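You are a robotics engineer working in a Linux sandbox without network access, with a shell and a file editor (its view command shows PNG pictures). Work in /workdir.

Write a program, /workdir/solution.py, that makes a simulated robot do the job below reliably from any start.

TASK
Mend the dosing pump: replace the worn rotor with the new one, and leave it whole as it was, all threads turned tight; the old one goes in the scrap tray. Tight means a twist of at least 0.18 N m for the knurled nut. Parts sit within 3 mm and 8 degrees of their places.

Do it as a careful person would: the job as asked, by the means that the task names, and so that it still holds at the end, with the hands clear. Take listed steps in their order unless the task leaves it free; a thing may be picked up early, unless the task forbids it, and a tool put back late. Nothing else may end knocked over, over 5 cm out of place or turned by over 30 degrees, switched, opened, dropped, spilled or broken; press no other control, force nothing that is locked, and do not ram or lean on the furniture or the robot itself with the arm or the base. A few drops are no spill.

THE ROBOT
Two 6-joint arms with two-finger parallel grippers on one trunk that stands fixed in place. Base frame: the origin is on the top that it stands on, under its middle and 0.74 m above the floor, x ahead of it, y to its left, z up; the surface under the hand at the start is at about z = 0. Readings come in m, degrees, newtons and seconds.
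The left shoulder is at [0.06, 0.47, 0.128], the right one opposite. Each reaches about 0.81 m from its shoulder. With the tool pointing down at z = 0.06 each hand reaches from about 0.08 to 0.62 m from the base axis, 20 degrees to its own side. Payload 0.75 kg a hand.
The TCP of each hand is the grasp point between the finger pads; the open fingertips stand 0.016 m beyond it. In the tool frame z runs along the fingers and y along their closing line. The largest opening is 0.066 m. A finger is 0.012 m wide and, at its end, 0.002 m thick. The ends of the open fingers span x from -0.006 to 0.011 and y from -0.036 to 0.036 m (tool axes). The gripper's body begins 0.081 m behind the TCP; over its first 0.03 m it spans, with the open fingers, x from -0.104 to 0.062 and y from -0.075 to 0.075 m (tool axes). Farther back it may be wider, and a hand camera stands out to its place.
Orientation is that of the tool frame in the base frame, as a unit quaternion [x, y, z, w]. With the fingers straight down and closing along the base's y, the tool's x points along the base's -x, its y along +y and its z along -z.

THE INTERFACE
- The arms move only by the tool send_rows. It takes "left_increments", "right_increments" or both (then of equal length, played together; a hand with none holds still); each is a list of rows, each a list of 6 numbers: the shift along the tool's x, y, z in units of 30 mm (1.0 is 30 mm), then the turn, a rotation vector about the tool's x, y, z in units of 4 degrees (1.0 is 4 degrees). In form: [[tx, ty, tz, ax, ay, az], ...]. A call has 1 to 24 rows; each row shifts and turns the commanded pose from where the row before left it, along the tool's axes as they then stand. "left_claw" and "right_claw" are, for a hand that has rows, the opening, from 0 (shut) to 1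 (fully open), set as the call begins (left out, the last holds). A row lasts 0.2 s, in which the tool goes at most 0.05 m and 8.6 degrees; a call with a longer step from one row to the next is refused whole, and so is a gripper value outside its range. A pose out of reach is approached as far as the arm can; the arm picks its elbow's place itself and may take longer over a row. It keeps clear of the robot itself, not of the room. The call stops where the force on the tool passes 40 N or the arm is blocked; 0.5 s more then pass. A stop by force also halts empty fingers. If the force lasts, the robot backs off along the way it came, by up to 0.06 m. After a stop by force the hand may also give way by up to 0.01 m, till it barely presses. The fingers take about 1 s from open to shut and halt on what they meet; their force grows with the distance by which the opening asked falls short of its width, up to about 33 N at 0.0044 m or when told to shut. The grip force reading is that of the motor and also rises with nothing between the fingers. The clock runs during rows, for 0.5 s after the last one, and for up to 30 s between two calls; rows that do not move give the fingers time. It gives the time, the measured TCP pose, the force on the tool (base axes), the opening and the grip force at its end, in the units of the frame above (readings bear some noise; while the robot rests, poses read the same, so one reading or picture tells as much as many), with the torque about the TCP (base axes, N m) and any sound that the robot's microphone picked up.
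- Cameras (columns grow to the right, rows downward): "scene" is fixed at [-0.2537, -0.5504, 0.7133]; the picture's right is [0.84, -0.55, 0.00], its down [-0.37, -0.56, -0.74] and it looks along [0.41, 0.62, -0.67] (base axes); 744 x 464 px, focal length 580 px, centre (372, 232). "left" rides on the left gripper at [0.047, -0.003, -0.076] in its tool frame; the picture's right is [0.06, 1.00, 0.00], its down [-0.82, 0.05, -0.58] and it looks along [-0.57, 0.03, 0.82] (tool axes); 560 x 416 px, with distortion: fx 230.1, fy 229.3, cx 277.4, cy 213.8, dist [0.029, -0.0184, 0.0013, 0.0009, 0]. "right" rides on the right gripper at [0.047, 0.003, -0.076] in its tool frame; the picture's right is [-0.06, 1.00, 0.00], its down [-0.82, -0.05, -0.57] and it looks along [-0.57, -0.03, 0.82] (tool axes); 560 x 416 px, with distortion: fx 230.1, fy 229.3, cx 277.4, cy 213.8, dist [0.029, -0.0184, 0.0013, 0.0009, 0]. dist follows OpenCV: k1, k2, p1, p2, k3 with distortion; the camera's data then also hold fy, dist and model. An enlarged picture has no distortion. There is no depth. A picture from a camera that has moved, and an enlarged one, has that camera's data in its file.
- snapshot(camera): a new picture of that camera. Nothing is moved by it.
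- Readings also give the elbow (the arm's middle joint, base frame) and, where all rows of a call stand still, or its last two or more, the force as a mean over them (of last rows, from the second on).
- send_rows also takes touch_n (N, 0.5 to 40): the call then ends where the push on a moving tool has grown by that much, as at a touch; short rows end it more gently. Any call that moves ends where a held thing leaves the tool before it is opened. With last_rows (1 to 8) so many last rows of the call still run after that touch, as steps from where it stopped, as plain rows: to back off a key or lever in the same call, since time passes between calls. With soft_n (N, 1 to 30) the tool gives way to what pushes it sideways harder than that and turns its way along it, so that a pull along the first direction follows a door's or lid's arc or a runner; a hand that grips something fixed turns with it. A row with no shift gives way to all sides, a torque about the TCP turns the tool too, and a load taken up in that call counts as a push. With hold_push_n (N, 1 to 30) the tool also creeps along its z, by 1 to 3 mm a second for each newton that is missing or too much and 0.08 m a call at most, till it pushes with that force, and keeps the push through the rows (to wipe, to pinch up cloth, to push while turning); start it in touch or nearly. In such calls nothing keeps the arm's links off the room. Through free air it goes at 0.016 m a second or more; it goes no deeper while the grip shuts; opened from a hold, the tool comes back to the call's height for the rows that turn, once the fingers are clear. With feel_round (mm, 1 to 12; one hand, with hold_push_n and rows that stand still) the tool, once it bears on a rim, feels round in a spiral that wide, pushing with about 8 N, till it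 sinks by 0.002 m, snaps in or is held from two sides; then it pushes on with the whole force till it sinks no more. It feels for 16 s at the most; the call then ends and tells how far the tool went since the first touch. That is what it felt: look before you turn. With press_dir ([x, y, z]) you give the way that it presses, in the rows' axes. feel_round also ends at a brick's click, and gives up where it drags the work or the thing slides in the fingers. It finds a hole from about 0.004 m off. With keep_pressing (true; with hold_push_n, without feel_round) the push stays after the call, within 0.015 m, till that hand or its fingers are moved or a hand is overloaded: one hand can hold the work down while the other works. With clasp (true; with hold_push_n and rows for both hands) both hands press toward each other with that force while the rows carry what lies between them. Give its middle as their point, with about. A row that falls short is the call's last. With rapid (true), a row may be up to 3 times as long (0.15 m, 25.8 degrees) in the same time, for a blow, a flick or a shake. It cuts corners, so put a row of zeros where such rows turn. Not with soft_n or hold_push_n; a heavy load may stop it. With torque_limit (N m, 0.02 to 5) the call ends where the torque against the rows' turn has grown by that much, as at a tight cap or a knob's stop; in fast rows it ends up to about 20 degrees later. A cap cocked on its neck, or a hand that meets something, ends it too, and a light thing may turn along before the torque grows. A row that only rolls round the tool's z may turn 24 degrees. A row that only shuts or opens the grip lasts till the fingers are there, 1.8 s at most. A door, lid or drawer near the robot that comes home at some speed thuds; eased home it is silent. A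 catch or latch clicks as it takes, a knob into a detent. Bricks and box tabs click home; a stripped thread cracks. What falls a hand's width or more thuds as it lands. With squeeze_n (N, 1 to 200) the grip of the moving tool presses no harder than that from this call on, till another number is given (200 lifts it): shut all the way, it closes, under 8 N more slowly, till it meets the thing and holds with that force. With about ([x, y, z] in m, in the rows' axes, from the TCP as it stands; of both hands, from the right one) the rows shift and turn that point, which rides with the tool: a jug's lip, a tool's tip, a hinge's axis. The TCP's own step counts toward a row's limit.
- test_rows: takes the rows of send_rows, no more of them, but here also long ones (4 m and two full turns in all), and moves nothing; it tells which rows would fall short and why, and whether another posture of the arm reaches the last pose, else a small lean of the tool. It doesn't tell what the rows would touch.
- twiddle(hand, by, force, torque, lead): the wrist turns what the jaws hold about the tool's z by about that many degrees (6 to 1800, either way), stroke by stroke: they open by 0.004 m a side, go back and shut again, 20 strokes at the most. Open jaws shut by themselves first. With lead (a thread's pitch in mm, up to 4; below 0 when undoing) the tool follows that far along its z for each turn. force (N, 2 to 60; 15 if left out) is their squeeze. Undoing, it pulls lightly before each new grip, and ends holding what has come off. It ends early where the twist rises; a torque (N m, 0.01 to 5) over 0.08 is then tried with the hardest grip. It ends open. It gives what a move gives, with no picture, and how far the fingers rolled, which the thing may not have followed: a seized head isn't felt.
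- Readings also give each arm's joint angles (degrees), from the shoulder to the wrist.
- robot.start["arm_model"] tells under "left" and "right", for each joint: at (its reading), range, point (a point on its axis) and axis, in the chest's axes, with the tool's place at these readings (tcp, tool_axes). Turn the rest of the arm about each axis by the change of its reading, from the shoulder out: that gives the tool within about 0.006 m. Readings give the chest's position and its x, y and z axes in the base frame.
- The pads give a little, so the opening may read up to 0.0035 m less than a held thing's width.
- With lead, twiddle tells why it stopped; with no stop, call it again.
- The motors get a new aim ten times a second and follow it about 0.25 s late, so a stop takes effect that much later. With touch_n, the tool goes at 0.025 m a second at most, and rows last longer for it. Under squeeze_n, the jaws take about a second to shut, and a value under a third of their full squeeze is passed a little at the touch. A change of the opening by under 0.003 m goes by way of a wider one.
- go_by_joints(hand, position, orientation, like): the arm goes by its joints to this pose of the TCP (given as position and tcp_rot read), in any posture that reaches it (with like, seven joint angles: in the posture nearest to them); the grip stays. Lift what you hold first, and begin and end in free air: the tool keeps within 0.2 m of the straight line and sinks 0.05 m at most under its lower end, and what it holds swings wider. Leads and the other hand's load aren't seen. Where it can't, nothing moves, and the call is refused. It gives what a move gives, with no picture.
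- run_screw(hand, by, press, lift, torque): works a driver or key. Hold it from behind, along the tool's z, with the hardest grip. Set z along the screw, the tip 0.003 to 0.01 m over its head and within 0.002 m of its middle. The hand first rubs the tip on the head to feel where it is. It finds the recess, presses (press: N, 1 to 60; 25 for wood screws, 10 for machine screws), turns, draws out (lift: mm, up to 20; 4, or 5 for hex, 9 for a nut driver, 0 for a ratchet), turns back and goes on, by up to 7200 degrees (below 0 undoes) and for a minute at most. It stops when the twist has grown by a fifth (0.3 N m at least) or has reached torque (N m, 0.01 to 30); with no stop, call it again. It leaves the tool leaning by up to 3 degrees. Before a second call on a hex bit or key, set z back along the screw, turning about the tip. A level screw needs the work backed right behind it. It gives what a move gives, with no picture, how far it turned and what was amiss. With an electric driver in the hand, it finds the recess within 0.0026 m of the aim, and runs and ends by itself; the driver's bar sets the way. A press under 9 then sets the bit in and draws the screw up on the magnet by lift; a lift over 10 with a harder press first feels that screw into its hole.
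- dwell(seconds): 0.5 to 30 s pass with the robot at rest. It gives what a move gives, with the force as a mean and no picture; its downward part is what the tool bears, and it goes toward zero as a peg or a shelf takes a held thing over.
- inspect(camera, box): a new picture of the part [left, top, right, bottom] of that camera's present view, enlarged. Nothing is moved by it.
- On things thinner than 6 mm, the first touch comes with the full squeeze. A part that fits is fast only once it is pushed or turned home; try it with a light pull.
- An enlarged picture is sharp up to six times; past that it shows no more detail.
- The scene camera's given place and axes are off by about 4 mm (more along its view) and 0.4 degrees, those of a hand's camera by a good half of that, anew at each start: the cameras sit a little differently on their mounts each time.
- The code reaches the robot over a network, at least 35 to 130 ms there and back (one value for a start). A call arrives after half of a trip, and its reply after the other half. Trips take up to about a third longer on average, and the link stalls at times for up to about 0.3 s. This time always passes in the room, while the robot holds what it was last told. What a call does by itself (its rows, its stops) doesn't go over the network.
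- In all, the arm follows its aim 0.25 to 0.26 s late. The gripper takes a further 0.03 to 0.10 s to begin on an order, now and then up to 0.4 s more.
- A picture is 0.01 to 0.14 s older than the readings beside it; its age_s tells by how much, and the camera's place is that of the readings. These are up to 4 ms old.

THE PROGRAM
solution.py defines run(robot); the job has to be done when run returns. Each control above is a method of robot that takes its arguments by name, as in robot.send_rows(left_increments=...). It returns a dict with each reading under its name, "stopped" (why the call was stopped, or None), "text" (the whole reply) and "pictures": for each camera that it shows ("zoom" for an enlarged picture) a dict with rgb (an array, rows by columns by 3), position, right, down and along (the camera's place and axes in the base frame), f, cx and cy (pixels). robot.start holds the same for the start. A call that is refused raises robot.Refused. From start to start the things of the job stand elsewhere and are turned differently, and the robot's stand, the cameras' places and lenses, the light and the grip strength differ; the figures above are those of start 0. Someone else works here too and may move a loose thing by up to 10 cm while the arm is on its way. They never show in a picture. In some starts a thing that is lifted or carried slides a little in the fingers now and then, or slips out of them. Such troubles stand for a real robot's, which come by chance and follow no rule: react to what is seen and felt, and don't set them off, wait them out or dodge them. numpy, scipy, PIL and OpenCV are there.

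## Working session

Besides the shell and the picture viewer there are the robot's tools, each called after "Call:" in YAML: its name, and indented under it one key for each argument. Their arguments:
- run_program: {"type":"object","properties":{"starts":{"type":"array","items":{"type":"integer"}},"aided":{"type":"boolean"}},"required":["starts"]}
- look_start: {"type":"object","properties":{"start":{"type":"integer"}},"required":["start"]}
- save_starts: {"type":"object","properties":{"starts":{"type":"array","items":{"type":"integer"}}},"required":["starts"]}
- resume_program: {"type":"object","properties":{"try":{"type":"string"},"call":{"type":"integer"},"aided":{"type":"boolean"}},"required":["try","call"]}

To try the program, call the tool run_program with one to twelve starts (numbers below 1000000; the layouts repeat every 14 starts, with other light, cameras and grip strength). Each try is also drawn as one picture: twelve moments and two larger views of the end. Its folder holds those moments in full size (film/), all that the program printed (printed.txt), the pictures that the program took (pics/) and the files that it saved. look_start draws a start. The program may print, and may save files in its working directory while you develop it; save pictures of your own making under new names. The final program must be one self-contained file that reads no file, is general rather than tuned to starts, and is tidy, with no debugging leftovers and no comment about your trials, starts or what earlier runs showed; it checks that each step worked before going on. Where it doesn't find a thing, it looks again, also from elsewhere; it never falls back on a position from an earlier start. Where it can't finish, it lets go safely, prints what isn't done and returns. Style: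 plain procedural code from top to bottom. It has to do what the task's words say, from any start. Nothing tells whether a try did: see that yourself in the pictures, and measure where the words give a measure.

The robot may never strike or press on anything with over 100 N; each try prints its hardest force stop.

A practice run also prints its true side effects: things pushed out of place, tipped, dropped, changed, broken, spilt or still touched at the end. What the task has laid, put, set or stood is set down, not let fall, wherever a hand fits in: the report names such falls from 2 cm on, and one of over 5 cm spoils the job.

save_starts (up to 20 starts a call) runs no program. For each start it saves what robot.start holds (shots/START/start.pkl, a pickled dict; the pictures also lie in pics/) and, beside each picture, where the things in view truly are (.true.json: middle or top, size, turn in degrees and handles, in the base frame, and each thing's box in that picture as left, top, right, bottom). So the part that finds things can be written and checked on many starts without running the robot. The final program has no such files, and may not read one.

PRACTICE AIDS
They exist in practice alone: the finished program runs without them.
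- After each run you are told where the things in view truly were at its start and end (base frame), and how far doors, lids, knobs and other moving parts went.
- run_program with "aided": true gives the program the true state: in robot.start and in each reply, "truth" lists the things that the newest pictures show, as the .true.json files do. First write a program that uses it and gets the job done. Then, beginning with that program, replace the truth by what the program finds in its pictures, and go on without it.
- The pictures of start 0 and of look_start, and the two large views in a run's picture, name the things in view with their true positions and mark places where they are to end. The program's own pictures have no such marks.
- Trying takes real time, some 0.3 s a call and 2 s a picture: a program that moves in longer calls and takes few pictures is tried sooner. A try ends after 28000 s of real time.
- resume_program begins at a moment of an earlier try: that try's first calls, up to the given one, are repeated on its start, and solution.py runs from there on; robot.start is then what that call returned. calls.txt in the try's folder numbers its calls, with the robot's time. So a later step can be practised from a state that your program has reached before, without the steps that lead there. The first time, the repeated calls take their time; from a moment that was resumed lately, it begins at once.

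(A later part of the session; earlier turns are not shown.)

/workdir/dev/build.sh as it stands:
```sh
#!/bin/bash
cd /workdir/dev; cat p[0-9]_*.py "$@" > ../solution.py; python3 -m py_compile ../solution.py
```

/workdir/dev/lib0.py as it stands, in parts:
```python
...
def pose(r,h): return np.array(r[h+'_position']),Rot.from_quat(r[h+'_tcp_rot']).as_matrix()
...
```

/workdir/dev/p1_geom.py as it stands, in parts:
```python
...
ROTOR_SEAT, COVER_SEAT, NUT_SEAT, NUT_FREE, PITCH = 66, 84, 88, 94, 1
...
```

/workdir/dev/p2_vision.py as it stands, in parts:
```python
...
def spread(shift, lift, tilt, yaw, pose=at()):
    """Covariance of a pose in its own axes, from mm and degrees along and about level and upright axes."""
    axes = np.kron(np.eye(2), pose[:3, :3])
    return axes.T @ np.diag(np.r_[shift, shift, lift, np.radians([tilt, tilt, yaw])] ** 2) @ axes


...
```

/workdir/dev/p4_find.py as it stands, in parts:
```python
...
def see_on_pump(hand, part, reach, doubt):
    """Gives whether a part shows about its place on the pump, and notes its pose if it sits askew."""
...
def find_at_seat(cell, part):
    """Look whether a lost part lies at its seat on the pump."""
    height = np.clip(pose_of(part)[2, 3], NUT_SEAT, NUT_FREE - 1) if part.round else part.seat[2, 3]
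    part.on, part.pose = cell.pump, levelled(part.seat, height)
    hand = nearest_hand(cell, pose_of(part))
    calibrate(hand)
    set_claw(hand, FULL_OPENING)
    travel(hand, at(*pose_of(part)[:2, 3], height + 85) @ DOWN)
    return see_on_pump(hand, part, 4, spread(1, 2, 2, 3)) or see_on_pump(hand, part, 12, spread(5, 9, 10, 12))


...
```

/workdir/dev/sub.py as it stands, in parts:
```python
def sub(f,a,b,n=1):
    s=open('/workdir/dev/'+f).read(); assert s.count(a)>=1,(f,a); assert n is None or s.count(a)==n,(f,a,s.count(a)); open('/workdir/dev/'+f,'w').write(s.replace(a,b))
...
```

```bash
cd /workdir/dev; cat dbg.py xd.py xr.py lg.sh tt.py
```

```text
# ---------------------------------------------------------------- DEV ONLY
import json, pickle, time, os, sys, traceback
np.set_printoptions(precision=1, suppress=True, linewidth=200)
D = Record(calls=0, n=0, reply=None, t0=time.time(), depth=0, log=open('log.txt', 'w'), last={}, step=0, resume=None, first=0, stop=99, cell=None, pics=0, piccall=0, clock=0)
TRUE = {'pump': 'dosing pump', 'leaflet': 'dosing pump leaflet', 'cover': 'pump cover', 'nut': 'knurled nut'}
def log(*a): print(f'#{D.calls} {D.clock:.0f}s', ' ' * D.depth, *a, file=D.log, flush=True)
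def say(*a): log(*a); print(f'#{D.calls} {D.clock:.0f}s', *a, flush=True)
def fmt(T): return 'None' if T is None else f'[{T[0,3]:.1f} {T[1,3]:.1f} {T[2,3]:.1f} y{yaw_of(T):.1f} t{min(tilt_of(T),180-tilt_of(T)):.1f}]'
def note_truth(r):
    for name in {t['name'] for t in r.get('truth') or []}:
        now = [t for t in r['truth'] if t['name'] == name and 'centre' in t]
        for t in now:
            old = D.last.setdefault(name, [])
            k = min(range(len(old)), key=lambda k: norm(np.subtract(old[k]['centre'], t['centre'])), default=None)
            d = 9 if k is None else norm(np.subtract(old[k]['centre'], t['centre']))
            if len(old) < len(now) and d > 0.01: old.append(t); continue
            if name in ('dosing pump', 'dosing pump leaflet', 'scrap tray', 'spares tray') and (d > 0.0025 or abs(t['yaw'] - old[k]['yaw']) > 2):
                say('TRUTH MOVED', name, old[k]['centre'], old[k]['yaw'], '->', t['centre'], t['yaw'])
            old[k] = t
def off(thing, pose=None):
    pose = pose_of(thing) if pose is None else pose
    now = [t for t in D.reply.get('truth') or [] if t['name'] == TRUE.get(thing.name, thing.name) and 'centre' in t]
    if not now or pose is None: return ''
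    c = apply(pose, np.array([0, 0, thing.shape.corners[:, 2].max() / 2]))
    t = min(now, key=lambda t: norm(np.array(t['centre']) * 1000 - c)); s = thing.symmetry if thing.name != 'pump' else 360
    return f'off{c - np.array(t["centre"]) * 1000} {(yaw_of(pose) - t["yaw"] + s / 2) % s - s / 2:.0f}' + (f' TRUE TILT {t["tilt"]}' if t['tilt'] > 2 else '')
class Spy:
    def __init__(s, robot): s.r = robot; s.start = robot.start; s.Refused = robot.Refused; D.reply = robot.start; note_truth(robot.start)
    def borrow(s):
        shot = pickle.load(open('/workdir/shots/0/start.pkl', 'rb')); k = D.resume.split('start')[1].split('/')[0]
        pics = {c: {**json.load(open(f'{os.path.dirname(D.resume)}/pics/000_{c}.json')), 'rgb': shot['pictures'][c]['rgb']} for c in ('scene', 'left', 'right')}
        s.start = {**shot, **s.start, 'pictures': pics}; return s
    def __getattr__(s, name):
        def f(**k):
            try: r = getattr(s.r, name)(**k)
            except s.Refused as e: say('REFUSED', name, str(e)[:300]); raise
            D.calls += 1; D.reply = r; D.clock = r.get("clock", D.clock)
            if r.get('pictures'): note_truth(r); D.pics += 1; D.piccall = D.calls
            extra = [l[:200] for l in r['text'].split('\n') if l and not l.startswith(('left_', 'right_', 'chest', 'clock', 'left joints', 'right joints', 'stops so far'))]
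            if name == 'send_rows':
                h = 'left' if 'left_increments' in k else 'right'
                log('.', h[0], len(k[h + '_increments']), {a: round(b, 2) for a, b in k.items() if 'incr' not in a} or '', 'pos', np.array(r[h + '_position']) * 1000, 'q', np.array(r[h + '_joint angles']), 'F', np.array(r[h + '_wrist_force']),
                    f"Mz {r[h + '_moment'][2]:.2f} o {r[h + '_opening'] * 1000:.1f}", [e for e in extra if not e.startswith('All ')] or '')
                if (r.get('stopped') and 'touch_n' not in k) or any('sound' in e.lower() or 'heard' in e.lower() for e in extra): say('STOP', h, [e[:110] for e in extra])
            return r
        return f
def overlay(pic, shape, pose, tag):
    im = (255 * (pic.rgb / 255) ** 0.8).astype(np.uint8).copy()
    for u in pixels(pic, outline(pic, shape, pose, 5)[0]).round().astype(int): im[u[1], u[0]] = (255, 0, 0); im[u[1], u[0] + 1] = (255, 0, 0)
    cv2.putText(im, f'{D.calls} {tag}', (4, 14), 0, 0.5, (0, 255, 0), 1)
    D.n += 1; os.makedirs('o', exist_ok=True); cv2.imwrite(f'o/{D.calls:04d}_{D.n:03d}.jpg', im[..., ::-1], [1, 88])
_search = search
def search(pic, shape, guesses, reach, doubt, keep=3):
    f = _search(pic, shape, guesses, reach, doubt, keep); D.found = f
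    thing = min((t for t in D.cell.things if t.shape is shape), key=lambda t: gap(pose_of(t), f.pose) if (t.on or t).pose is not None else 50, default=None)
    name = thing.name if thing else 'foot' if shape is TRUNK_FOOT else 'fingers'
    overlay(pic, shape, f.pose, f'{name} {f.score:.2f}')
    pickle.dump(dict(n=D.pics, call=D.piccall, name=name, pose=pic.pose, f=pic.f, centre=pic.centre, hiders=pic.hiders, guesses=guesses, reach=reach, doubt=doubt, keep=keep, found=vars(f), truth=D.reply.get('truth')), open(f'o/{D.calls:04d}_{D.n:03d}.pkl', 'wb'))
    d = untwist(inv(guesses[0]) @ f.pose)
    log(f'see {name} {f.score:.2f}/{f.share:.2f}', fmt(f.pose), 'moved', d[:3], np.degrees(d[3:]), off(thing, f.pose) if thing else '')
    return f
def brief(x):
    if isinstance(x, Record): return getattr(x, 'name', 'cell' if hasattr(x, 'robot') else fmt(getattr(x, 'pose', None)))
    if isinstance(x, np.ndarray): return fmt(x) if x.shape == (4, 4) else str(x) if x.size < 7 else '..'
    if isinstance(x, float): return f'{x:.2f}'
    if isinstance(x, (list, tuple)): return '(' + ' '.join(brief(y) for y in x[:4]) + ')'
    return '' if callable(x) else str(x)
def traced(name, after=None, before=True):
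    f = globals().get(name)
    if f is None: return
    def g(*a, **k):
        if before: log('>', name, *[brief(x) for x in a if not hasattr(x, 'robot')])
        D.depth += 1
        try: r = f(*a, **k)
        finally: D.depth -= 1
        if after: log('<', name, after(r, *a))
        return r
    g.__name__ = name; globals()[name] = g
for n in 'calibrate take put_down insert check_seated unscrew tighten travel get_clear find_again find_at_seat find_pump_again park mount'.split(): traced(n)
traced('bring', lambda r, *a: brief(r))
traced('has_tint', lambda r, *a: r, False)
traced('find', lambda r, cell, t, *a: f'{r} {fmt(t.pose)}')
traced('measure_hand', lambda r, h, *a: f'{r} err {np.degrees(h.error[:6])} {h.error[6:]} pump {fmt(h.cell.pump.pose)} {off(h.cell.pump)}', False)
traced('measure_mount', lambda r, h: f'{r} {h.mount[:3, 3]}', False)
traced('check_grasp', lambda r, h: f'grasp {untwist(h.part.pose @ h.grip.pose) * [1, 1, 1, 57.3, 57.3, 57.3]}', False)
traced('settle', lambda r, h, g, *a: f'miss {untwist(inv(g) @ h.pose) * [1, 1, 1, 57.3, 57.3, 57.3]}', False)
traced('move', lambda r, h, g, *a: f'{fmt(h.pose)} for {fmt(g)}' + (f' part {fmt(pose_of(h.part))}' if h.part else ''), False)
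traced('stroke', lambda r, h, n, *a: f'{r * 360:.0f} deg z {n.pose[2, 3]:.2f} twist {h.twist:.2f} wrist {wrist_angle(h):.0f}', False)
traced('go_to_nut', lambda r, *a: brief(r))
def save_state(cell):
    ref = lambda x: None if x is None else [k for k, t in enumerate(cell.things + cell.hands) if t is x][0]
    plain = lambda r: {k: v for k, v in vars(r).items() if isinstance(v, (np.ndarray, bool, int, float, type(None)))}
    pickle.dump(([(plain(t), ref(t.on)) for t in cell.things], [(plain(h), ref(h.part), h.grip) for h in cell.hands], D.calls, D.step, cell.scene.pose, cell.blocked), open(f'ck{D.step}.pkl', 'wb'))
def load_state(cell, path):
    things, hands, D.calls, D.first, *more = pickle.load(open(path, 'rb'))
    if more: cell.scene.pose, cell.blocked = more
    every = cell.things + cell.hands
    for t, (v, on) in zip(cell.things, things): t.pose = v['pose']; t.on = None if on is None else every[on]
    for h, (v, part, grip) in zip(cell.hands, hands): vars(h).update(v); h.part = None if part is None else every[part]; h.grip = grip; note(h, cell.robot.start); h.aim = h.q
_persist = persist
class Enough(BaseException): pass
def persist(cell, step, *details):
    D.cell = cell; trouble = None
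    if D.step == 0 and D.resume: load_state(cell, D.resume)
    if D.step >= D.stop: raise Enough
    if D.step >= D.first:
        save_state(cell); say(f'STEP {D.step}', step.__name__, brief(details[0]) if details else '', f'real {time.time() - D.t0:.0f}')
        if D.step in D.before: D.before[D.step](cell)
        trouble = _persist(cell, step, *details)
    D.step += 1
    return trouble
D.before = {}
def trouble_init(s, *a):
    Exception.__init__(s, *a)
    say('TROUBLE', *a, '@', ' '.join(f.name for f in traceback.extract_stack()[:-1] if f.name not in ('g', 'run', 'persist', '<module>') and 'solution' in f.filename))
    if 'truth' in D.cell.robot.start:
        r = D.cell.robot.snapshot(camera='scene'); log('TRUTH', [(t['name'], t['centre'], t['yaw'], t['tilt']) for t in r['truth'] if 'centre' in t])
Trouble.__init__ = trouble_init
_run = run
def run(robot):
    try: _run(Spy(robot).borrow() if D.resume else Spy(robot))
    except Enough: pass
    say(f'END pics {D.pics} real {time.time() - D.t0:.0f}')
DROPS = {(133, 1): (1, .7), (160, 123): (3, .8), (155, 2): (4, .6), (162, 21): (5, .3), (165, -5): (6, .3), (153, 1): (7, .3), (150, 32): (5, None),
         (163, -18): (5, .9), (134, 8): (2, None), (157, 36): (3, None), (153, 19): (4, None), (130, 16): (8, .9)}
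_drive = drive
D.dropped = False
def drive(hand, path, **o):
    if not hasattr(D, 'scenario'):
        c = [t for t in hand.cell.robot.start['truth'] if t['name'] == 'dosing pump' and 'centre' in t]
        if not c: c = D.last.get('dosing pump')
        if c: D.scenario = DROPS[min(DROPS, key=lambda k: norm(np.subtract(k, np.array(c[0]['centre'][:2]) * 1000)))]
    if hand.part is not None and not D.dropped and D.step == D.scenario[0]:
        f = D.scenario[1]
        if f is None or gap(tool_pose(hand, path[-1]), hand.pose) > 40:
            k = max(int(len(path) * (f or 0.9)), 1); D.dropped = True
            _drive(hand, path[:k], **o); say('DROP', hand.part.name, fmt(pose_of(hand.part)))
            for w in (hand.opening + 8, 0):
                r = hand.cell.robot.send_rows(**{hand.name + '_increments': [[0] * 6] * 4, hand.name + '_claw': w / 66})
            return _drive(hand, path[k:] or path[-1:], **o)
    return _drive(hand, path, **o)
D.resume = '/workdir/runs/025_start8/ck7.pkl'
def tighten(cell, nut): raise Enough
#!/bin/bash
# lg.sh run from to [pattern-to-drop]
awk -F'[# ]' -v a=$2 -v b=$3 '$2>=a && $2<=b' /workdir/runs/$1/log.txt | grep -v "${4:- \. [lr] \|< move\|measure_hand}" | sed 's/  */ /g; s/\[ /[/g' | cut -c1-${W:-150}
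import pickle,glob,sys
for run in sys.argv[2:]:
    last=[]
    for f in sorted(glob.glob(f'/workdir/runs/{run}/o/*.pkl')):
        d=pickle.load(open(f,'rb'))
        for t in d['truth'] or []:
            if t['name']==sys.argv[1] and 'centre' in t and t['centre'][2]<.04:
                v=(t['centre'],t['yaw'],t['tilt'])
                if v not in last[-3:]: print(run,d['call'],v); last.append(v)
```

```bash
cd /workdir; ls runs | tail -14; grep -l "find_at_seat cover" runs/034*/log.txt; for f in $(grep -l "find_at_seat cover" runs/034*/log.txt); do grep -A14 "find_at_seat cover" $f | grep "see cover" | head -6 | cut -c1-170; done
```

```text
033_start152
033_start153
034_start154
034_start155
034_start156
034_start157
034_start158
034_start159
034_start161
034_start162
034_start163
034_start164
034_start165
034_start167
runs/034_start158/log.txt
runs/034_start164/log.txt
#332 856s    see cover 0.57/0.96 [157.6 -4.6 78.8 y-90.6 t1.2] moved [ 0.4 -7.4 -5.2] [-0.2  1.2  0. ] off[  -3.3 -199.8   69.6] 73 TRUE TILT 6
#350 882s    see cover 0.41/0.97 [159.8 -3.9 78.8 y-90.6 t0.8] moved [-0.2 -5.4 -5.2] [-0.2 -0.8 -0. ] off[  -1.1 -198.8   69.5] 73 TRUE TILT 6
#233 660s    see cover 0.59/0.97 [161.0 36.4 81.9 y77.4 t0.2] moved [-0.4  0.5 -2.1] [-0.2 -0.1 -0.6] off[ 3.9  0.3 -2.3] -1
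```

```bash
cd /workdir; grep -H "TROUBLE" runs/02[56]*/log.txt runs/033*/log.txt | sed 's/runs\///; s/\/log.txt//' | cut -c1-150 | awk '{k=$1; sub(/:.*/,"",k); if (c[k]++<2) print}'; cat runs/033_start146/printed.txt | tail -5; ls runs/033_start146
```

```text
025_start1:#238 524s  TROUBLE the worn rotor is not where it was @ scrap bring bring take see_standing
025_start1:#287 594s  TROUBLE the fingers did not get hold of the new rotor @ mount bring take
025_start10:#232 534s  TROUBLE the cover is not where it was @ set_aside put_down see_standing
025_start10:#277 613s  TROUBLE the new rotor is not where it was @ mount bring take see_standing
025_start11:#174 374s  TROUBLE the pump is not where it was @ set_aside unscrew centre_on measure_at_pump
025_start12:#313 661s  TROUBLE no hand can take the cover to its place @ set_aside bring
025_start12:#315 666s  TROUBLE no hand can take the cover to its place @ set_aside bring
025_start13:#261 549s  TROUBLE the new rotor is not where it was @ mount bring take see_standing
025_start2:#326 712s  TROUBLE the cover does not show between the fingers @ mount insert check_grasp
025_start2:#379 782s  TROUBLE the nut does not sit in its place @ mount insert check_seated
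025_start5:#130 301s  TROUBLE the pump is not where it was @ set_aside unscrew centre_on measure_at_pump
025_start5:#223 506s  TROUBLE the pump is not where it was @ set_aside unscrew centre_on measure_at_pump
025_start8:#342 657s  TROUBLE the nut is not where it was @ mount bring take see_standing
025_start9:#248 564s  TROUBLE the new rotor is not where it was @ mount bring take see_standing
025_start9:#261 577s  TROUBLE the new rotor is not where it was @ mount bring take see_standing
026_start11:#332 746s     TROUBLE the nut is not where it was @ fasten mount bring take see_resting
026_start11:#346 803s     TROUBLE the nut is not where it was @ fasten mount bring take see_resting
026_start12:#142 401s     TROUBLE a pose is out of the reach of the right hand @ set_aside bring take travel
026_start12:#144 404s     TROUBLE a pose is out of the reach of the right hand @ set_aside bring take travel
026_start17:#443 983s     TROUBLE the nut is not where it was @ fasten mount bring take see_resting
026_start24:#211 524s   TROUBLE the nut met something as it was set down @ set_aside put_down
026_start24:#226 548s   TROUBLE the nut met something as it was set down @ set_aside put_down
033_start141:#237 649s   TROUBLE the cover met something as it was set down @ set_aside put_down
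033_start141:#250 671s   TROUBLE the cover met something as it was set down @ set_aside put_down
033_start143:#199 586s   TROUBLE the nut met something as it was set down @ set_aside put_down
033_start143:#213 614s   TROUBLE the nut met something as it was set down @ set_aside put_down
033_start146:#339 832s     TROUBLE the nut is not where it was @ fasten mount bring take see_resting
033_start146:#458 1108s     TROUBLE the nut is not where it was @ fasten mount bring take see_resting
033_start150:#229 656s   TROUBLE the cover met something as it was set down @ set_aside put_down
033_start150:#242 681s   TROUBLE the cover met something as it was set down @ set_aside put_down
033_start151:#243 667s   TROUBLE the cover met something as it was set down @ set_aside put_down
033_start151:#258 690s   TROUBLE the cover met something as it was set down @ set_aside put_down
033_start153:#253 712s     TROUBLE the fingers did not get hold of the new rotor @ mount bring take
033_start153:#271 756s     TROUBLE the fingers did not get hold of the new rotor @ mount bring take
#458 1108s TROUBLE the nut is not where it was @ fasten mount bring take see_resting
#481 1186s STOP right ['stopped in row 1 (right hand): the force on the tool passed its limit at 40 N (the readings are from after the']
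#499 1227s TROUBLE the nut is not where it was @ fasten mount put_down see_resting
#628 1531s STEP 9 finish  real 3498
#632 1550s END pics 187 real 3509
calls.txt
ck0.pkl
ck1.pkl
ck2.pkl
ck3.pkl
ck4.pkl
ck5.pkl
ck6.pkl
ck7.pkl
ck8.pkl
ck9.pkl
film
film.png
log.txt
o
pics
printed.txt
solution.py
```

```bash
cd /workdir/dev; python3 - <<'E'
from sub import sub
import inspect
print(inspect.getsource(sub))
E
```

```text
def sub(f,a,b,n=1):
    s=open('/workdir/dev/'+f).read(); assert s.count(a)>=1,(f,a); assert n is None or s.count(a)==n,(f,a,s.count(a)); open('/workdir/dev/'+f,'w').write(s.replace(a,b))
```

```bash
cd /workdir/dev; python3 - <<'E'
from sub import sub
sub('p4_find.py', """    return see_on_pump(hand, part, 4, spread(1, 2, 2, 3)) or see_on_pump(hand, part, 12, spread(5, 9, 10, 12))
""", """    seen = see_on_pump(hand, part, 4, spread(1, 2, 2, 3)) or see_on_pump(hand, part, 12, spread(5, 9, 10, 12))
    return seen and part.pose[2, 3] > min(part.seat[2, 3], NUT_SEAT) - 3.5
""")
E
./build.sh dbg.py
```

```text
(no output)
```

Call:
run_program:
  starts: [168,169,170,171,172,174,177,178,179,180,181,173]
  aided: true

```text
start 168: the program ran to its end; ended at 1305 s after 601 calls; force stops 0; side effects: none; picture: runs/035_start168/film.png
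truly, at the start (base frame, m): dosing pump middle [0.133, 0.001, 0.05], turned -91.0 degrees; new rotor middle [0.183, 0.191, 0.02], turned -15.0 degrees; pump cover middle [0.133, 0.001, 0.094], turned -91.0 degrees; knurled nut middle [0.134, 0.047, 0.104], turned -91.0 degrees; knurled nut middle [0.133, -0.045, 0.104], turned -91.0 degrees; worn rotor middle [0.133, 0.001, 0.082], turned -91.0 degrees; scrap tray top [0.11, -0.239, 0.004], turned -113.0 degrees; dosing pump leaflet middle [0.373, -0.095, 0.133], turned -93.0 degrees; scrap tray middle [0.11, -0.239, 0.015], turned -113.0 degrees; spares tray middle [0.123, 0.287, 0.007], turned -98.0 degrees
truly, at the end (base frame, m): dosing pump middle [0.134, 0.004, 0.05], turned -90.0 degrees; new rotor middle [0.134, 0.003, 0.082], turned -91.0 degrees; pump cover middle [0.133, 0.002, 0.094], turned -91.0 degrees; knurled nut middle [0.135, 0.05, 0.104], turned -142.0 degrees; knurled nut middle [0.134, -0.042, 0.104], turned 151.0 degrees; worn rotor middle [0.108, -0.241, 0.02], turned -23.0 degrees; scrap tray top [0.11, -0.239, 0.004], turned -113.0 degrees; spares tray middle [0.123, 0.287, 0.007], turned -98.0 degrees; scrap tray middle [0.11, -0.239, 0.015], turned -113.0 degrees; dosing pump leaflet middle [0.373, -0.095, 0.133], turned -93.0 degrees
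#0 0s STEP 0 survey  real 2
#18 9s STEP 1 set_aside nut real 295
#103 268s STEP 2 set_aside nut real 808
#185 486s STEP 3 set_aside cover real 1313
#214 542s STEP 4 scrap worn rotor real 1415
#247 605s STEP 5 mount new rotor real 1535
#283 663s STEP 6 mount cover real 1659
#323 728s STEP 7 fasten nut real 1793
#330 748s TROUBLE the nut is not where it was @ fasten mount bring take see_resting
#490 1084s STEP 8 fasten nut real 2614
#597 1292s STEP 9 finish  real 2826
#601 1305s END pics 166 real 2832

start 169: the program ran to its end; ended at 1176 s after 583 calls; force stops 0; side effects: none; picture: runs/035_start169/film.png
truly, at the start (base frame, m): dosing pump middle [0.16, 0.123, 0.05], turned -86.0 degrees; new rotor middle [0.063, 0.103, 0.016], turned -84.0 degrees; pump cover middle [0.16, 0.123, 0.094], turned -86.0 degrees; knurled nut middle [0.157, 0.169, 0.104], turned -86.0 degrees; knurled nut middle [0.164, 0.077, 0.104], turned -86.0 degrees; worn rotor middle [0.16, 0.123, 0.082], turned -86.0 degrees; scrap tray top [0.147, -0.176, 0.004], turned -104.0 degrees; spares tray middle [0.25, 0.378, 0.007], turned -67.0 degrees; dosing pump leaflet middle [0.364, -0.024, 0.133], turned -89.0 degrees; scrap tray middle [0.147, -0.176, 0.015], turned -104.0 degrees
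truly, at the end (base frame, m): dosing pump middle [0.16, 0.122, 0.05], turned -86.0 degrees; new rotor middle [0.161, 0.122, 0.082], turned -87.0 degrees; pump cover middle [0.16, 0.121, 0.094], turned -86.0 degrees; knurled nut middle [0.157, 0.168, 0.104], turned -144.0 degrees; knurled nut middle [0.163, 0.076, 0.104], turned -167.0 degrees; worn rotor middle [0.143, -0.187, 0.02], turned -13.0 degrees; scrap tray top [0.147, -0.176, 0.004], turned -104.0 degrees; spares tray middle [0.25, 0.378, 0.007], turned -67.0 degrees; scrap tray middle [0.147, -0.176, 0.015], turned -104.0 degrees
#0 0s STEP 0 survey  real 0
#15 5s STEP 1 set_aside nut real 199
#108 265s STEP 2 set_aside nut real 747
#198 453s STEP 3 set_aside cover real 1113
#229 507s STEP 4 scrap worn rotor real 1224
#298 640s STEP 5 mount new rotor real 1495
#305 655s TROUBLE the new rotor is not where it was @ mount bring take see_resting
#342 725s STEP 6 mount cover real 1696
#375 786s STEP 7 fasten nut real 1824
#473 972s STEP 8 fasten nut real 2226
#580 1169s STEP 9 finish  real 2605
#583 1176s END pics 152 real 2610

start 170: the program ran to its end; ended at 1132 s after 511 calls; force stops 0; side effects: none; picture: runs/035_start170/film.png
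truly, at the start (base frame, m): dosing pump middle [0.155, 0.002, 0.05], turned -87.0 degrees; new rotor middle [0.13, 0.276, 0.02], turned -150.0 degrees; pump cover middle [0.155, 0.002, 0.094], turned -87.0 degrees; knurled nut middle [0.153, 0.048, 0.104], turned -87.0 degrees; knurled nut middle [0.158, -0.044, 0.104], turned -87.0 degrees; worn rotor middle [0.155, 0.002, 0.082], turned -87.0 degrees; scrap tray top [0.163, -0.218, 0.004], turned -108.0 degrees; dosing pump leaflet middle [0.394, -0.037, 0.133], turned -91.0 degrees; scrap tray middle [0.163, -0.218, 0.015], turned -108.0 degrees; spares tray middle [0.109, 0.272, 0.007], turned -99.0 degrees
truly, at the end (base frame, m): dosing pump middle [0.155, 0.003, 0.05], turned -87.0 degrees; new rotor middle [0.156, 0.002, 0.082], turned -87.0 degrees; pump cover middle [0.156, 0.002, 0.094], turned -86.0 degrees; knurled nut middle [0.153, 0.049, 0.104], turned -126.0 degrees; knurled nut middle [0.158, -0.043, 0.104], turned -134.0 degrees; worn rotor middle [0.159, -0.214, 0.02], turned -106.0 degrees; scrap tray top [0.163, -0.217, 0.004], turned -108.0 degrees; spares tray middle [0.109, 0.272, 0.007], turned -99.0 degrees; scrap tray middle [0.163, -0.217, 0.015], turned -108.0 degrees
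#0 0s STEP 0 survey  real 1
#17 8s STEP 1 set_aside nut real 236
#99 263s STEP 2 set_aside nut real 758
#191 490s STEP 3 set_aside cover real 1254
#218 545s STEP 4 scrap worn rotor real 1363
#246 600s STEP 5 mount new rotor real 1468
#282 661s STEP 6 mount cover real 1603
#326 733s STEP 7 fasten nut real 1759
#414 924s STEP 8 fasten nut real 2197
#506 1119s STEP 9 finish  real 2584
#511 1132s END pics 143 real 2597

start 171: the program ran to its end; ended at 1131 s after 510 calls; force stops 0; side effects: none; picture: runs/035_start171/film.png
truly, at the start (base frame, m): dosing pump middle [0.162, 0.021, 0.05], turned 76.0 degrees; new rotor middle [0.141, -0.222, 0.02], turned 77.0 degrees; pump cover middle [0.162, 0.021, 0.094], turned 76.0 degrees; knurled nut middle [0.151, -0.023, 0.104], turned 76.0 degrees; knurled nut middle [0.174, 0.066, 0.104], turned 76.0 degrees; worn rotor middle [0.162, 0.021, 0.082], turned 76.0 degrees; scrap tray middle [0.081, 0.266, 0.015], turned 100.0 degrees; spares tray middle [0.088, -0.266, 0.007], turned 104.0 degrees
truly, at the end (base frame, m): dosing pump middle [0.161, 0.021, 0.05], turned 76.0 degrees; new rotor middle [0.162, 0.021, 0.082], turned 76.0 degrees; pump cover middle [0.161, 0.02, 0.094], turned 76.0 degrees; knurled nut middle [0.15, -0.024, 0.104], turned 129.0 degrees; knurled nut middle [0.173, 0.065, 0.104], turned 25.0 degrees; worn rotor middle [0.09, 0.259, 0.02], turned 10.0 degrees; scrap tray top [0.081, 0.266, 0.004], turned 100.0 degrees; scrap tray middle [0.081, 0.266, 0.015], turned 100.0 degrees
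#0 0s STEP 0 survey  real 0
#18 10s STEP 1 set_aside nut real 252
#109 276s STEP 2 set_aside nut real 768
#194 480s STEP 3 set_aside cover real 1214
#218 531s STEP 4 scrap worn rotor real 1337
#249 591s STEP 5 mount new rotor real 1445
#281 650s STEP 6 mount cover real 1579
#311 706s STEP 7 fasten nut real 1724
#402 912s STEP 8 fasten nut real 2199
#505 1112s STEP 9 finish  real 2589
#510 1131s END pics 141 real 2606

start 172: the program ran to its end; ended at 1142 s after 508 calls; force stops 0; side effects: none; picture: runs/035_start172/film.png
truly, at the start (base frame, m): dosing pump middle [0.165, -0.005, 0.05], turned -91.0 degrees; new rotor middle [0.183, 0.173, 0.02], turned 94.0 degrees; pump cover middle [0.165, -0.005, 0.094], turned -91.0 degrees; knurled nut middle [0.166, 0.041, 0.104], turned -91.0 degrees; knurled nut middle [0.165, -0.051, 0.104], turned -91.0 degrees; worn rotor middle [0.165, -0.005, 0.082], turned -91.0 degrees; scrap tray top [0.154, -0.222, 0.004], turned -89.0 degrees; dosing pump leaflet middle [0.408, -0.062, 0.133], turned -96.0 degrees; scrap tray middle [0.154, -0.222, 0.015], turned -89.0 degrees; spares tray middle [0.156, 0.247, 0.007], turned -96.0 degrees
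truly, at the end (base frame, m): dosing pump middle [0.166, -0.006, 0.05], turned -90.0 degrees; new rotor middle [0.166, -0.007, 0.082], turned 89.0 degrees; pump cover middle [0.166, -0.007, 0.094], turned -90.0 degrees; knurled nut middle [0.166, 0.04, 0.104], turned -133.0 degrees; knurled nut middle [0.166, -0.052, 0.104], turned -161.0 degrees; worn rotor middle [0.152, -0.225, 0.02], turned -89.0 degrees; scrap tray top [0.154, -0.222, 0.004], turned -89.0 degrees; spares tray middle [0.156, 0.247, 0.007], turned -96.0 degrees; scrap tray middle [0.154, -0.222, 0.015], turned -89.0 degrees
#0 0s STEP 0 survey  real 4
#17 9s STEP 1 set_aside nut real 281
#91 265s STEP 2 set_aside nut real 782
#177 491s STEP 3 set_aside cover real 1295
#206 546s STEP 4 scrap worn rotor real 1416
#233 599s STEP 5 mount new rotor real 1519
#268 657s STEP 6 mount cover real 1654
#302 714s STEP 7 fasten nut real 1801
#408 932s STEP 8 fasten nut real 2269
#505 1131s STEP 9 finish  real 2609
#508 1142s END pics 141 real 2615

start 174: the program ran to its end; ended at 1093 s after 519 calls; force stops 0; side effects: none; picture: runs/035_start174/film.png
truly, at the start (base frame, m): dosing pump middle [0.118, -0.117, 0.05], turned -92.0 degrees; new rotor middle [0.139, 0.131, 0.02], turned 121.0 degrees; pump cover middle [0.118, -0.117, 0.094], turned -92.0 degrees; knurled nut middle [0.12, -0.071, 0.104], turned -92.0 degrees; knurled nut middle [0.117, -0.163, 0.104], turned -92.0 degrees; worn rotor middle [0.118, -0.117, 0.082], turned -92.0 degrees; scrap tray top [0.243, -0.354, 0.004], turned -118.0 degrees; scrap tray middle [0.243, -0.354, 0.015], turned -118.0 degrees
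truly, at the end (base frame, m): dosing pump middle [0.118, -0.12, 0.05], turned -93.0 degrees; new rotor middle [0.118, -0.12, 0.082], turned 87.0 degrees; pump cover middle [0.117, -0.12, 0.094], turned -93.0 degrees; knurled nut middle [0.12, -0.074, 0.104], turned -137.0 degrees; knurled nut middle [0.116, -0.166, 0.104], turned -133.0 degrees; worn rotor middle [0.244, -0.358, 0.02], turned -117.0 degrees; scrap tray top [0.243, -0.354, 0.004], turned -118.0 degrees; scrap tray middle [0.243, -0.354, 0.015], turned -118.0 degrees
#0 0s STEP 0 survey  real 2
#18 5s STEP 1 set_aside nut real 274
#98 257s STEP 2 set_aside nut real 789
#172 426s STEP 3 set_aside cover real 1109
#203 478s STEP 4 scrap worn rotor real 1210
#229 520s STEP 5 mount new rotor real 1287
#294 650s STEP 6 mount cover real 1584
#325 700s STEP 7 fasten nut real 1689
#419 890s STEP 8 fasten nut real 2114
#516 1079s STEP 9 finish  real 2524
#519 1093s END pics 150 real 2532

start 177: the program ran to its end; ended at 1105 s after 516 calls; force stops 0; side effects: none; picture: runs/035_start177/film.png
truly, at the start (base frame, m): dosing pump middle [0.134, 0.008, 0.05], turned -97.0 degrees; new rotor middle [0.066, 0.209, 0.02], turned 95.0 degrees; pump cover middle [0.134, 0.008, 0.094], turned -97.0 degrees; knurled nut middle [0.139, 0.054, 0.104], turned -97.0 degrees; knurled nut middle [0.128, -0.038, 0.104], turned -97.0 degrees; worn rotor middle [0.134, 0.008, 0.082], turned -97.0 degrees; dosing pump leaflet middle [0.395, 0.041, 0.133], turned -87.0 degrees; scrap tray middle [0.176, -0.238, 0.015], turned -90.0 degrees; spares tray middle [0.095, 0.279, 0.007], turned -68.0 degrees
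truly, at the end (base frame, m): dosing pump middle [0.134, 0.009, 0.05], turned -97.0 degrees; new rotor middle [0.134, 0.009, 0.082], turned 82.0 degrees; pump cover middle [0.133, 0.01, 0.094], turned -97.0 degrees; knurled nut middle [0.139, 0.055, 0.104], turned -149.0 degrees; knurled nut middle [0.128, -0.037, 0.104], turned -144.0 degrees; worn rotor middle [0.173, -0.237, 0.02], turned -90.0 degrees; scrap tray middle [0.176, -0.238, 0.015], turned -90.0 degrees; spares tray middle [0.095, 0.279, 0.007], turned -68.0 degrees
#0 0s STEP 0 survey  real 0
#15 8s STEP 1 set_aside nut real 218
#104 270s STEP 2 set_aside nut real 774
#195 487s STEP 3 set_aside cover real 1244
#219 534s STEP 4 scrap worn rotor real 1344
#247 586s STEP 5 mount new rotor real 1443
#282 643s STEP 6 mount cover real 1582
#312 691s STEP 7 fasten nut real 1686
#418 896s STEP 8 fasten nut real 2128
#513 1093s STEP 9 finish  real 2544
#516 1105s END pics 139 real 2553

start 178: the program ran to its end; ended at 1141 s after 524 calls; force stops 0; side effects: none; picture: runs/035_start178/film.png
truly, at the start (base frame, m): dosing pump middle [0.157, 0.036, 0.05], turned 79.0 degrees; new rotor middle [0.038, -0.274, 0.02], turned 145.0 degrees; pump cover middle [0.157, 0.036, 0.094], turned 79.0 degrees; knurled nut middle [0.148, -0.009, 0.104], turned 79.0 degrees; knurled nut middle [0.166, 0.081, 0.104], turned 79.0 degrees; worn rotor middle [0.157, 0.036, 0.082], turned 79.0 degrees; scrap tray top [0.064, 0.274, 0.004], turned 97.0 degrees; scrap tray middle [0.064, 0.274, 0.015], turned 97.0 degrees; spares tray middle [0.103, -0.258, 0.007], turned 111.0 degrees
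truly, at the end (base frame, m): dosing pump middle [0.156, 0.038, 0.05], turned 79.0 degrees; new rotor middle [0.156, 0.039, 0.082], turned 79.0 degrees; pump cover middle [0.156, 0.039, 0.094], turned 79.0 degrees; knurled nut middle [0.147, -0.007, 0.104], turned 36.0 degrees; knurled nut middle [0.165, 0.083, 0.104], turned 33.0 degrees; worn rotor middle [0.062, 0.277, 0.02], turned 7.0 degrees; scrap tray top [0.064, 0.274, 0.004], turned 97.0 degrees; spares tray middle [0.103, -0.258, 0.007], turned 111.0 degrees; scrap tray middle [0.064, 0.274, 0.015], turned 97.0 degrees
#0 0s STEP 0 survey  real 3
#17 8s STEP 1 set_aside nut real 273
#98 265s STEP 2 set_aside nut real 755
#184 473s STEP 3 set_aside cover real 1218
#212 531s STEP 4 scrap worn rotor real 1354
#250 597s STEP 5 mount new rotor real 1462
#285 658s STEP 6 mount cover real 1581
#317 710s STEP 7 fasten nut real 1684
#417 925s STEP 8 fasten nut real 2162
#519 1126s STEP 9 finish  real 2537
#524 1141s END pics 141 real 2550

start 179: the program ran to its end; ended at 1180 s after 525 calls; force stops 0; side effects: none; picture: runs/035_start179/film.png
truly, at the start (base frame, m): dosing pump middle [0.153, 0.019, 0.05], turned -60.0 degrees; new rotor middle [0.191, 0.245, 0.02], turned -132.0 degrees; pump cover middle [0.153, 0.019, 0.094], turned -60.0 degrees; knurled nut middle [0.13, 0.059, 0.104], turned -60.0 degrees; knurled nut middle [0.176, -0.021, 0.104], turned -60.0 degrees; worn rotor middle [0.153, 0.019, 0.082], turned -60.0 degrees; scrap tray top [0.142, -0.216, 0.004], turned -115.0 degrees; dosing pump leaflet middle [0.392, -0.063, 0.133], turned -93.0 degrees; scrap tray middle [0.142, -0.216, 0.015], turned -115.0 degrees; spares tray middle [0.119, 0.278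, 0.007], turned -91.0 degrees
truly, at the end (base frame, m): dosing pump middle [0.152, 0.015, 0.05], turned -62.0 degrees; new rotor middle [0.152, 0.014, 0.082], turned -63.0 degrees; pump cover middle [0.154, 0.015, 0.094], turned -62.0 degrees; knurled nut middle [0.131, 0.056, 0.104], turned -97.0 degrees; knurled nut middle [0.174, -0.026, 0.104], turned -178.0 degrees; worn rotor middle [0.144, -0.215, 0.02], turned -113.0 degrees; scrap tray top [0.142, -0.216, 0.004], turned -115.0 degrees; spares tray middle [0.119, 0.278, 0.007], turned -91.0 degrees; scrap tray middle [0.142, -0.216, 0.015], turned -115.0 degrees
#0 0s STEP 0 survey  real 4
#15 9s STEP 1 set_aside nut real 273
#107 275s STEP 2 set_aside nut real 785
#194 495s STEP 3 set_aside cover real 1256
#222 561s STEP 4 scrap worn rotor real 1415
#253 626s STEP 5 mount new rotor real 1551
#292 688s STEP 6 mount cover real 1674
#324 759s STEP 7 fasten nut real 1862
#428 971s STEP 8 fasten nut real 2306
#522 1168s STEP 9 finish  real 2630
#525 1180s END pics 139 real 2636

start 180: the program ran to its end; ended at 1260 s after 570 calls; force stops 0; side effects: none; picture: runs/035_start180/film.png
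truly, at the start (base frame, m): dosing pump middle [0.12, 0.039, 0.05], turned 91.0 degrees; pump cover middle [0.12, 0.039, 0.094], turned 91.0 degrees; knurled nut middle [0.12, -0.007, 0.104], turned 91.0 degrees; knurled nut middle [0.119, 0.085, 0.104], turned 91.0 degrees; worn rotor middle [0.12, 0.039, 0.082], turned 91.0 degrees; scrap tray top [0.12, 0.231, 0.004], turned 90.0 degrees; spares tray middle [0.129, -0.247, 0.007], turned 71.0 degrees; scrap tray middle [0.12, 0.231, 0.015], turned 90.0 degrees
truly, at the end (base frame, m): dosing pump middle [0.12, 0.038, 0.05], turned 90.0 degrees; new rotor middle [0.12, 0.038, 0.082], turned 91.0 degrees; pump cover middle [0.12, 0.037, 0.094], turned 90.0 degrees; knurled nut middle [0.12, -0.008, 0.104], turned 24.0 degrees; knurled nut middle [0.119, 0.084, 0.104], turned -132.0 degrees; worn rotor middle [0.122, 0.232, 0.02], turned -179.0 degrees; scrap tray top [0.12, 0.231, 0.004], turned 90.0 degrees; spares tray middle [0.129, -0.247, 0.007], turned 71.0 degrees
#0 0s STEP 0 survey  real 2
#48 67s STEP 1 set_aside nut real 587
#140 356s STEP 2 set_aside nut real 1055
#232 578s STEP 3 set_aside cover real 1525
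#260 635s STEP 4 scrap worn rotor real 1644
#290 694s STEP 5 mount new rotor real 1762
#329 760s STEP 6 mount cover real 1918
#361 823s STEP 7 fasten nut real 2078
#458 1034s STEP 8 fasten nut real 2502
#565 1244s STEP 9 finish  real 2749
#570 1260s END pics 164 real 2759

start 181: the program ran to its end; ended at 1132 s after 507 calls; force stops 0; side effects: none; picture: runs/035_start181/film.png
truly, at the start (base frame, m): dosing pump middle [0.13, 0.016, 0.05], turned -86.0 degrees; new rotor middle [0.084, 0.215, 0.02], turned -177.0 degrees; pump cover middle [0.13, 0.016, 0.094], turned -86.0 degrees; knurled nut middle [0.126, 0.062, 0.104], turned -86.0 degrees; knurled nut middle [0.133, -0.03, 0.104], turned -86.0 degrees; worn rotor middle [0.13, 0.016, 0.082], turned -86.0 degrees; scrap tray top [0.163, -0.269, 0.004], turned -92.0 degrees; dosing pump leaflet middle [0.376, -0.095, 0.133], turned -91.0 degrees; spares tray middle [0.148, 0.277, 0.007], turned -84.0 degrees; scrap tray middle [0.163, -0.269, 0.015], turned -92.0 degrees
truly, at the end (base frame, m): dosing pump middle [0.13, 0.014, 0.05], turned -87.0 degrees; new rotor middle [0.13, 0.014, 0.082], turned -87.0 degrees; pump cover middle [0.131, 0.014, 0.094], turned -87.0 degrees; knurled nut middle [0.127, 0.06, 0.104], turned -132.0 degrees; knurled nut middle [0.133, -0.032, 0.104], turned -149.0 degrees; worn rotor middle [0.167, -0.271, 0.02], turned 177.0 degrees; scrap tray top [0.163, -0.269, 0.004], turned -92.0 degrees; scrap tray middle [0.163, -0.269, 0.015], turned -92.0 degrees; spares tray middle [0.148, 0.277, 0.007], turned -84.0 degrees; dosing pump leaflet middle [0.376, -0.095, 0.133], turned -91.0 degrees
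#0 0s STEP 0 survey  real 2
#15 9s STEP 1 set_aside nut real 256
#88 249s STEP 2 set_aside nut real 742
#176 466s STEP 3 set_aside cover real 1229
#202 515s STEP 4 scrap worn rotor real 1330
#234 578s STEP 5 mount new rotor real 1466
#240 594s TROUBLE the new rotor is not where it was @ mount bring take see_resting
#284 677s STEP 6 mount cover real 1657
#315 728s STEP 7 fasten nut real 1771
#409 925s STEP 8 fasten nut real 2212
#504 1121s STEP 9 finish  real 2600
#507 1132s END pics 144 real 2606

start 173: the program ran to its end; ended at 1150 s after 507 calls; force stops 0; side effects: none; picture: runs/035_start173/film.png
truly, at the start (base frame, m): dosing pump middle [0.153, 0.001, 0.05], turned -72.0 degrees; new rotor middle [0.147, 0.226, 0.02], turned -155.0 degrees; pump cover middle [0.153, 0.001, 0.094], turned -72.0 degrees; knurled nut middle [0.139, 0.045, 0.104], turned -72.0 degrees; knurled nut middle [0.168, -0.043, 0.104], turned -72.0 degrees; worn rotor middle [0.153, 0.001, 0.082], turned -72.0 degrees; scrap tray top [0.128, -0.257, 0.004], turned -79.0 degrees; dosing pump leaflet middle [0.39, -0.09, 0.133], turned -78.0 degrees; scrap tray middle [0.128, -0.257, 0.015], turned -79.0 degrees; spares tray middle [0.081, 0.257, 0.007], turned -93.0 degrees
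truly, at the end (base frame, m): dosing pump middle [0.156, 0.0, 0.05], turned -71.0 degrees; new rotor middle [0.156, 0.0, 0.082], turned -73.0 degrees; pump cover middle [0.156, 0.0, 0.094], turned -71.0 degrees; knurled nut middle [0.141, 0.044, 0.104], turned -110.0 degrees; knurled nut middle [0.171, -0.043, 0.104], turned -119.0 degrees; worn rotor middle [0.126, -0.261, 0.02], turned -169.0 degrees; scrap tray top [0.128, -0.257, 0.004], turned -79.0 degrees; scrap tray middle [0.128, -0.257, 0.015], turned -79.0 degrees; spares tray middle [0.081, 0.257, 0.007], turned -93.0 degrees
#0 0s STEP 0 survey  real 4
#21 8s STEP 1 set_aside nut real 332
#106 269s STEP 2 set_aside nut real 791
#186 484s STEP 3 set_aside cover real 1260
#213 545s STEP 4 scrap worn rotor real 1413
#244 606s STEP 5 mount new rotor real 1534
#274 660s STEP 6 mount cover real 1646
#306 729s STEP 7 fasten nut real 1847
#411 935s STEP 8 fasten nut real 2275
#503 1136s STEP 9 finish  real 2619
#507 1150s END pics 145 real 2627
```

```bash
cd /workdir; for r in 168 169 171 179 180 172; do echo == $r; awk '/> tighten/{n++} n>0 && /< stroke/{a[n]=a[n]" "$5"/"$8"/"$10} END{for(i=1;i<=n;i++){m=split(a[i],b," "); s=""; for(j=m-11;j<=m;j++) s=s" "b[j]; print s}}' runs/035_start$r/log.txt; done
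```

```text
== 168
 26/88.60/0.01 26/88.53/0.06 26/88.46/0.12 8/88.44/0.06 26/88.36/0.04 26/88.29/0.03 26/88.22/0.00 26/88.15/0.05 26/88.08/0.04 26/88.00/0.01 25/88.00/0.18 8/88.00/0.33
 26/88.60/-0.02 26/88.53/0.00 26/88.46/0.06 26/88.39/0.07 26/88.31/0.10 26/88.24/0.05 26/88.17/0.03 26/88.10/0.05 26/88.03/0.03 26/88.00/0.14 8/88.00/0.27 8/88.00/0.34
== 169
 26/88.53/-0.01 26/88.46/0.10 26/88.39/0.11 26/88.32/0.05 26/88.24/0.07 26/88.17/0.07 26/88.10/0.02 26/88.03/0.07 25/88.00/0.18 7/88.00/0.19 8/88.00/0.34 7/88.00/0.48
 26/88.53/0.04 26/88.46/0.03 26/88.39/-0.09 26/88.31/0.08 26/88.24/0.01 26/88.17/0.04 26/88.10/0.03 26/88.03/-0.04 26/88.00/0.00 9/88.00/0.16 8/88.00/0.09 24/88.00/0.40
== 171
 26/88.53/0.06 26/88.46/0.07 26/88.39/-0.02 26/88.31/0.05 26/88.24/0.06 26/88.17/0.02 26/88.10/0.05 25/88.03/0.06 26/88.00/0.14 8/88.00/0.23 7/88.00/0.32 8/88.00/0.38
 26/88.60/0.00 26/88.53/0.00 26/88.46/0.06 26/88.39/-0.02 26/88.32/0.07 26/88.24/0.06 26/88.17/0.06 26/88.10/0.04 26/88.03/0.05 25/88.00/0.14 8/88.00/0.26 8/88.00/0.35
== 179
 26/88.31/-0.02 26/88.24/0.03 26/88.17/0.04 26/88.10/0.03 26/88.03/0.07 26/88.00/0.03 9/88.00/0.08 26/88.00/0.06 26/88.00/0.14 8/88.00/0.20 7/88.00/0.31 8/88.00/0.41
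 8/88.58/0.08 26/88.51/0.01 26/88.44/0.08 26/88.37/0.03 26/88.29/0.08 26/88.22/0.05 26/88.15/0.13 8/88.13/0.04 26/88.05/0.02 25/88.00/0.13 8/88.00/0.16 8/88.00/0.32
== 180
 26/88.60/-0.01 26/88.53/0.03 26/88.46/0.01 26/88.39/0.07 26/88.32/0.07 26/88.24/0.09 8/88.22/0.06 26/88.15/0.04 26/88.08/-0.02 26/88.00/0.01 25/88.00/0.21 7/88.00/0.32
 26/88.56/0.04 26/88.49/0.03 26/88.41/0.02 26/88.34/0.02 26/88.27/0.04 26/88.20/0.06 26/88.12/0.04 26/88.05/0.07 26/88.00/-0.01 26/88.00/0.09 8/88.00/0.20 7/88.00/0.35
== 172
 26/88.46/0.09 26/88.39/0.10 8/88.37/0.06 26/88.29/0.00 26/88.22/0.09 26/88.15/0.00 26/88.08/0.03 26/88.00/0.02 26/88.00/0.06 8/88.00/0.21 7/88.00/0.31 8/88.00/0.41
 26/88.53/-0.06 26/88.46/0.02 26/88.39/0.01 26/88.31/0.05 26/88.24/0.06 26/88.17/0.07 26/88.10/0.02 26/88.02/0.03 25/88.00/0.16 8/88.00/0.21 7/88.00/0.32 7/88.00/0.42
```

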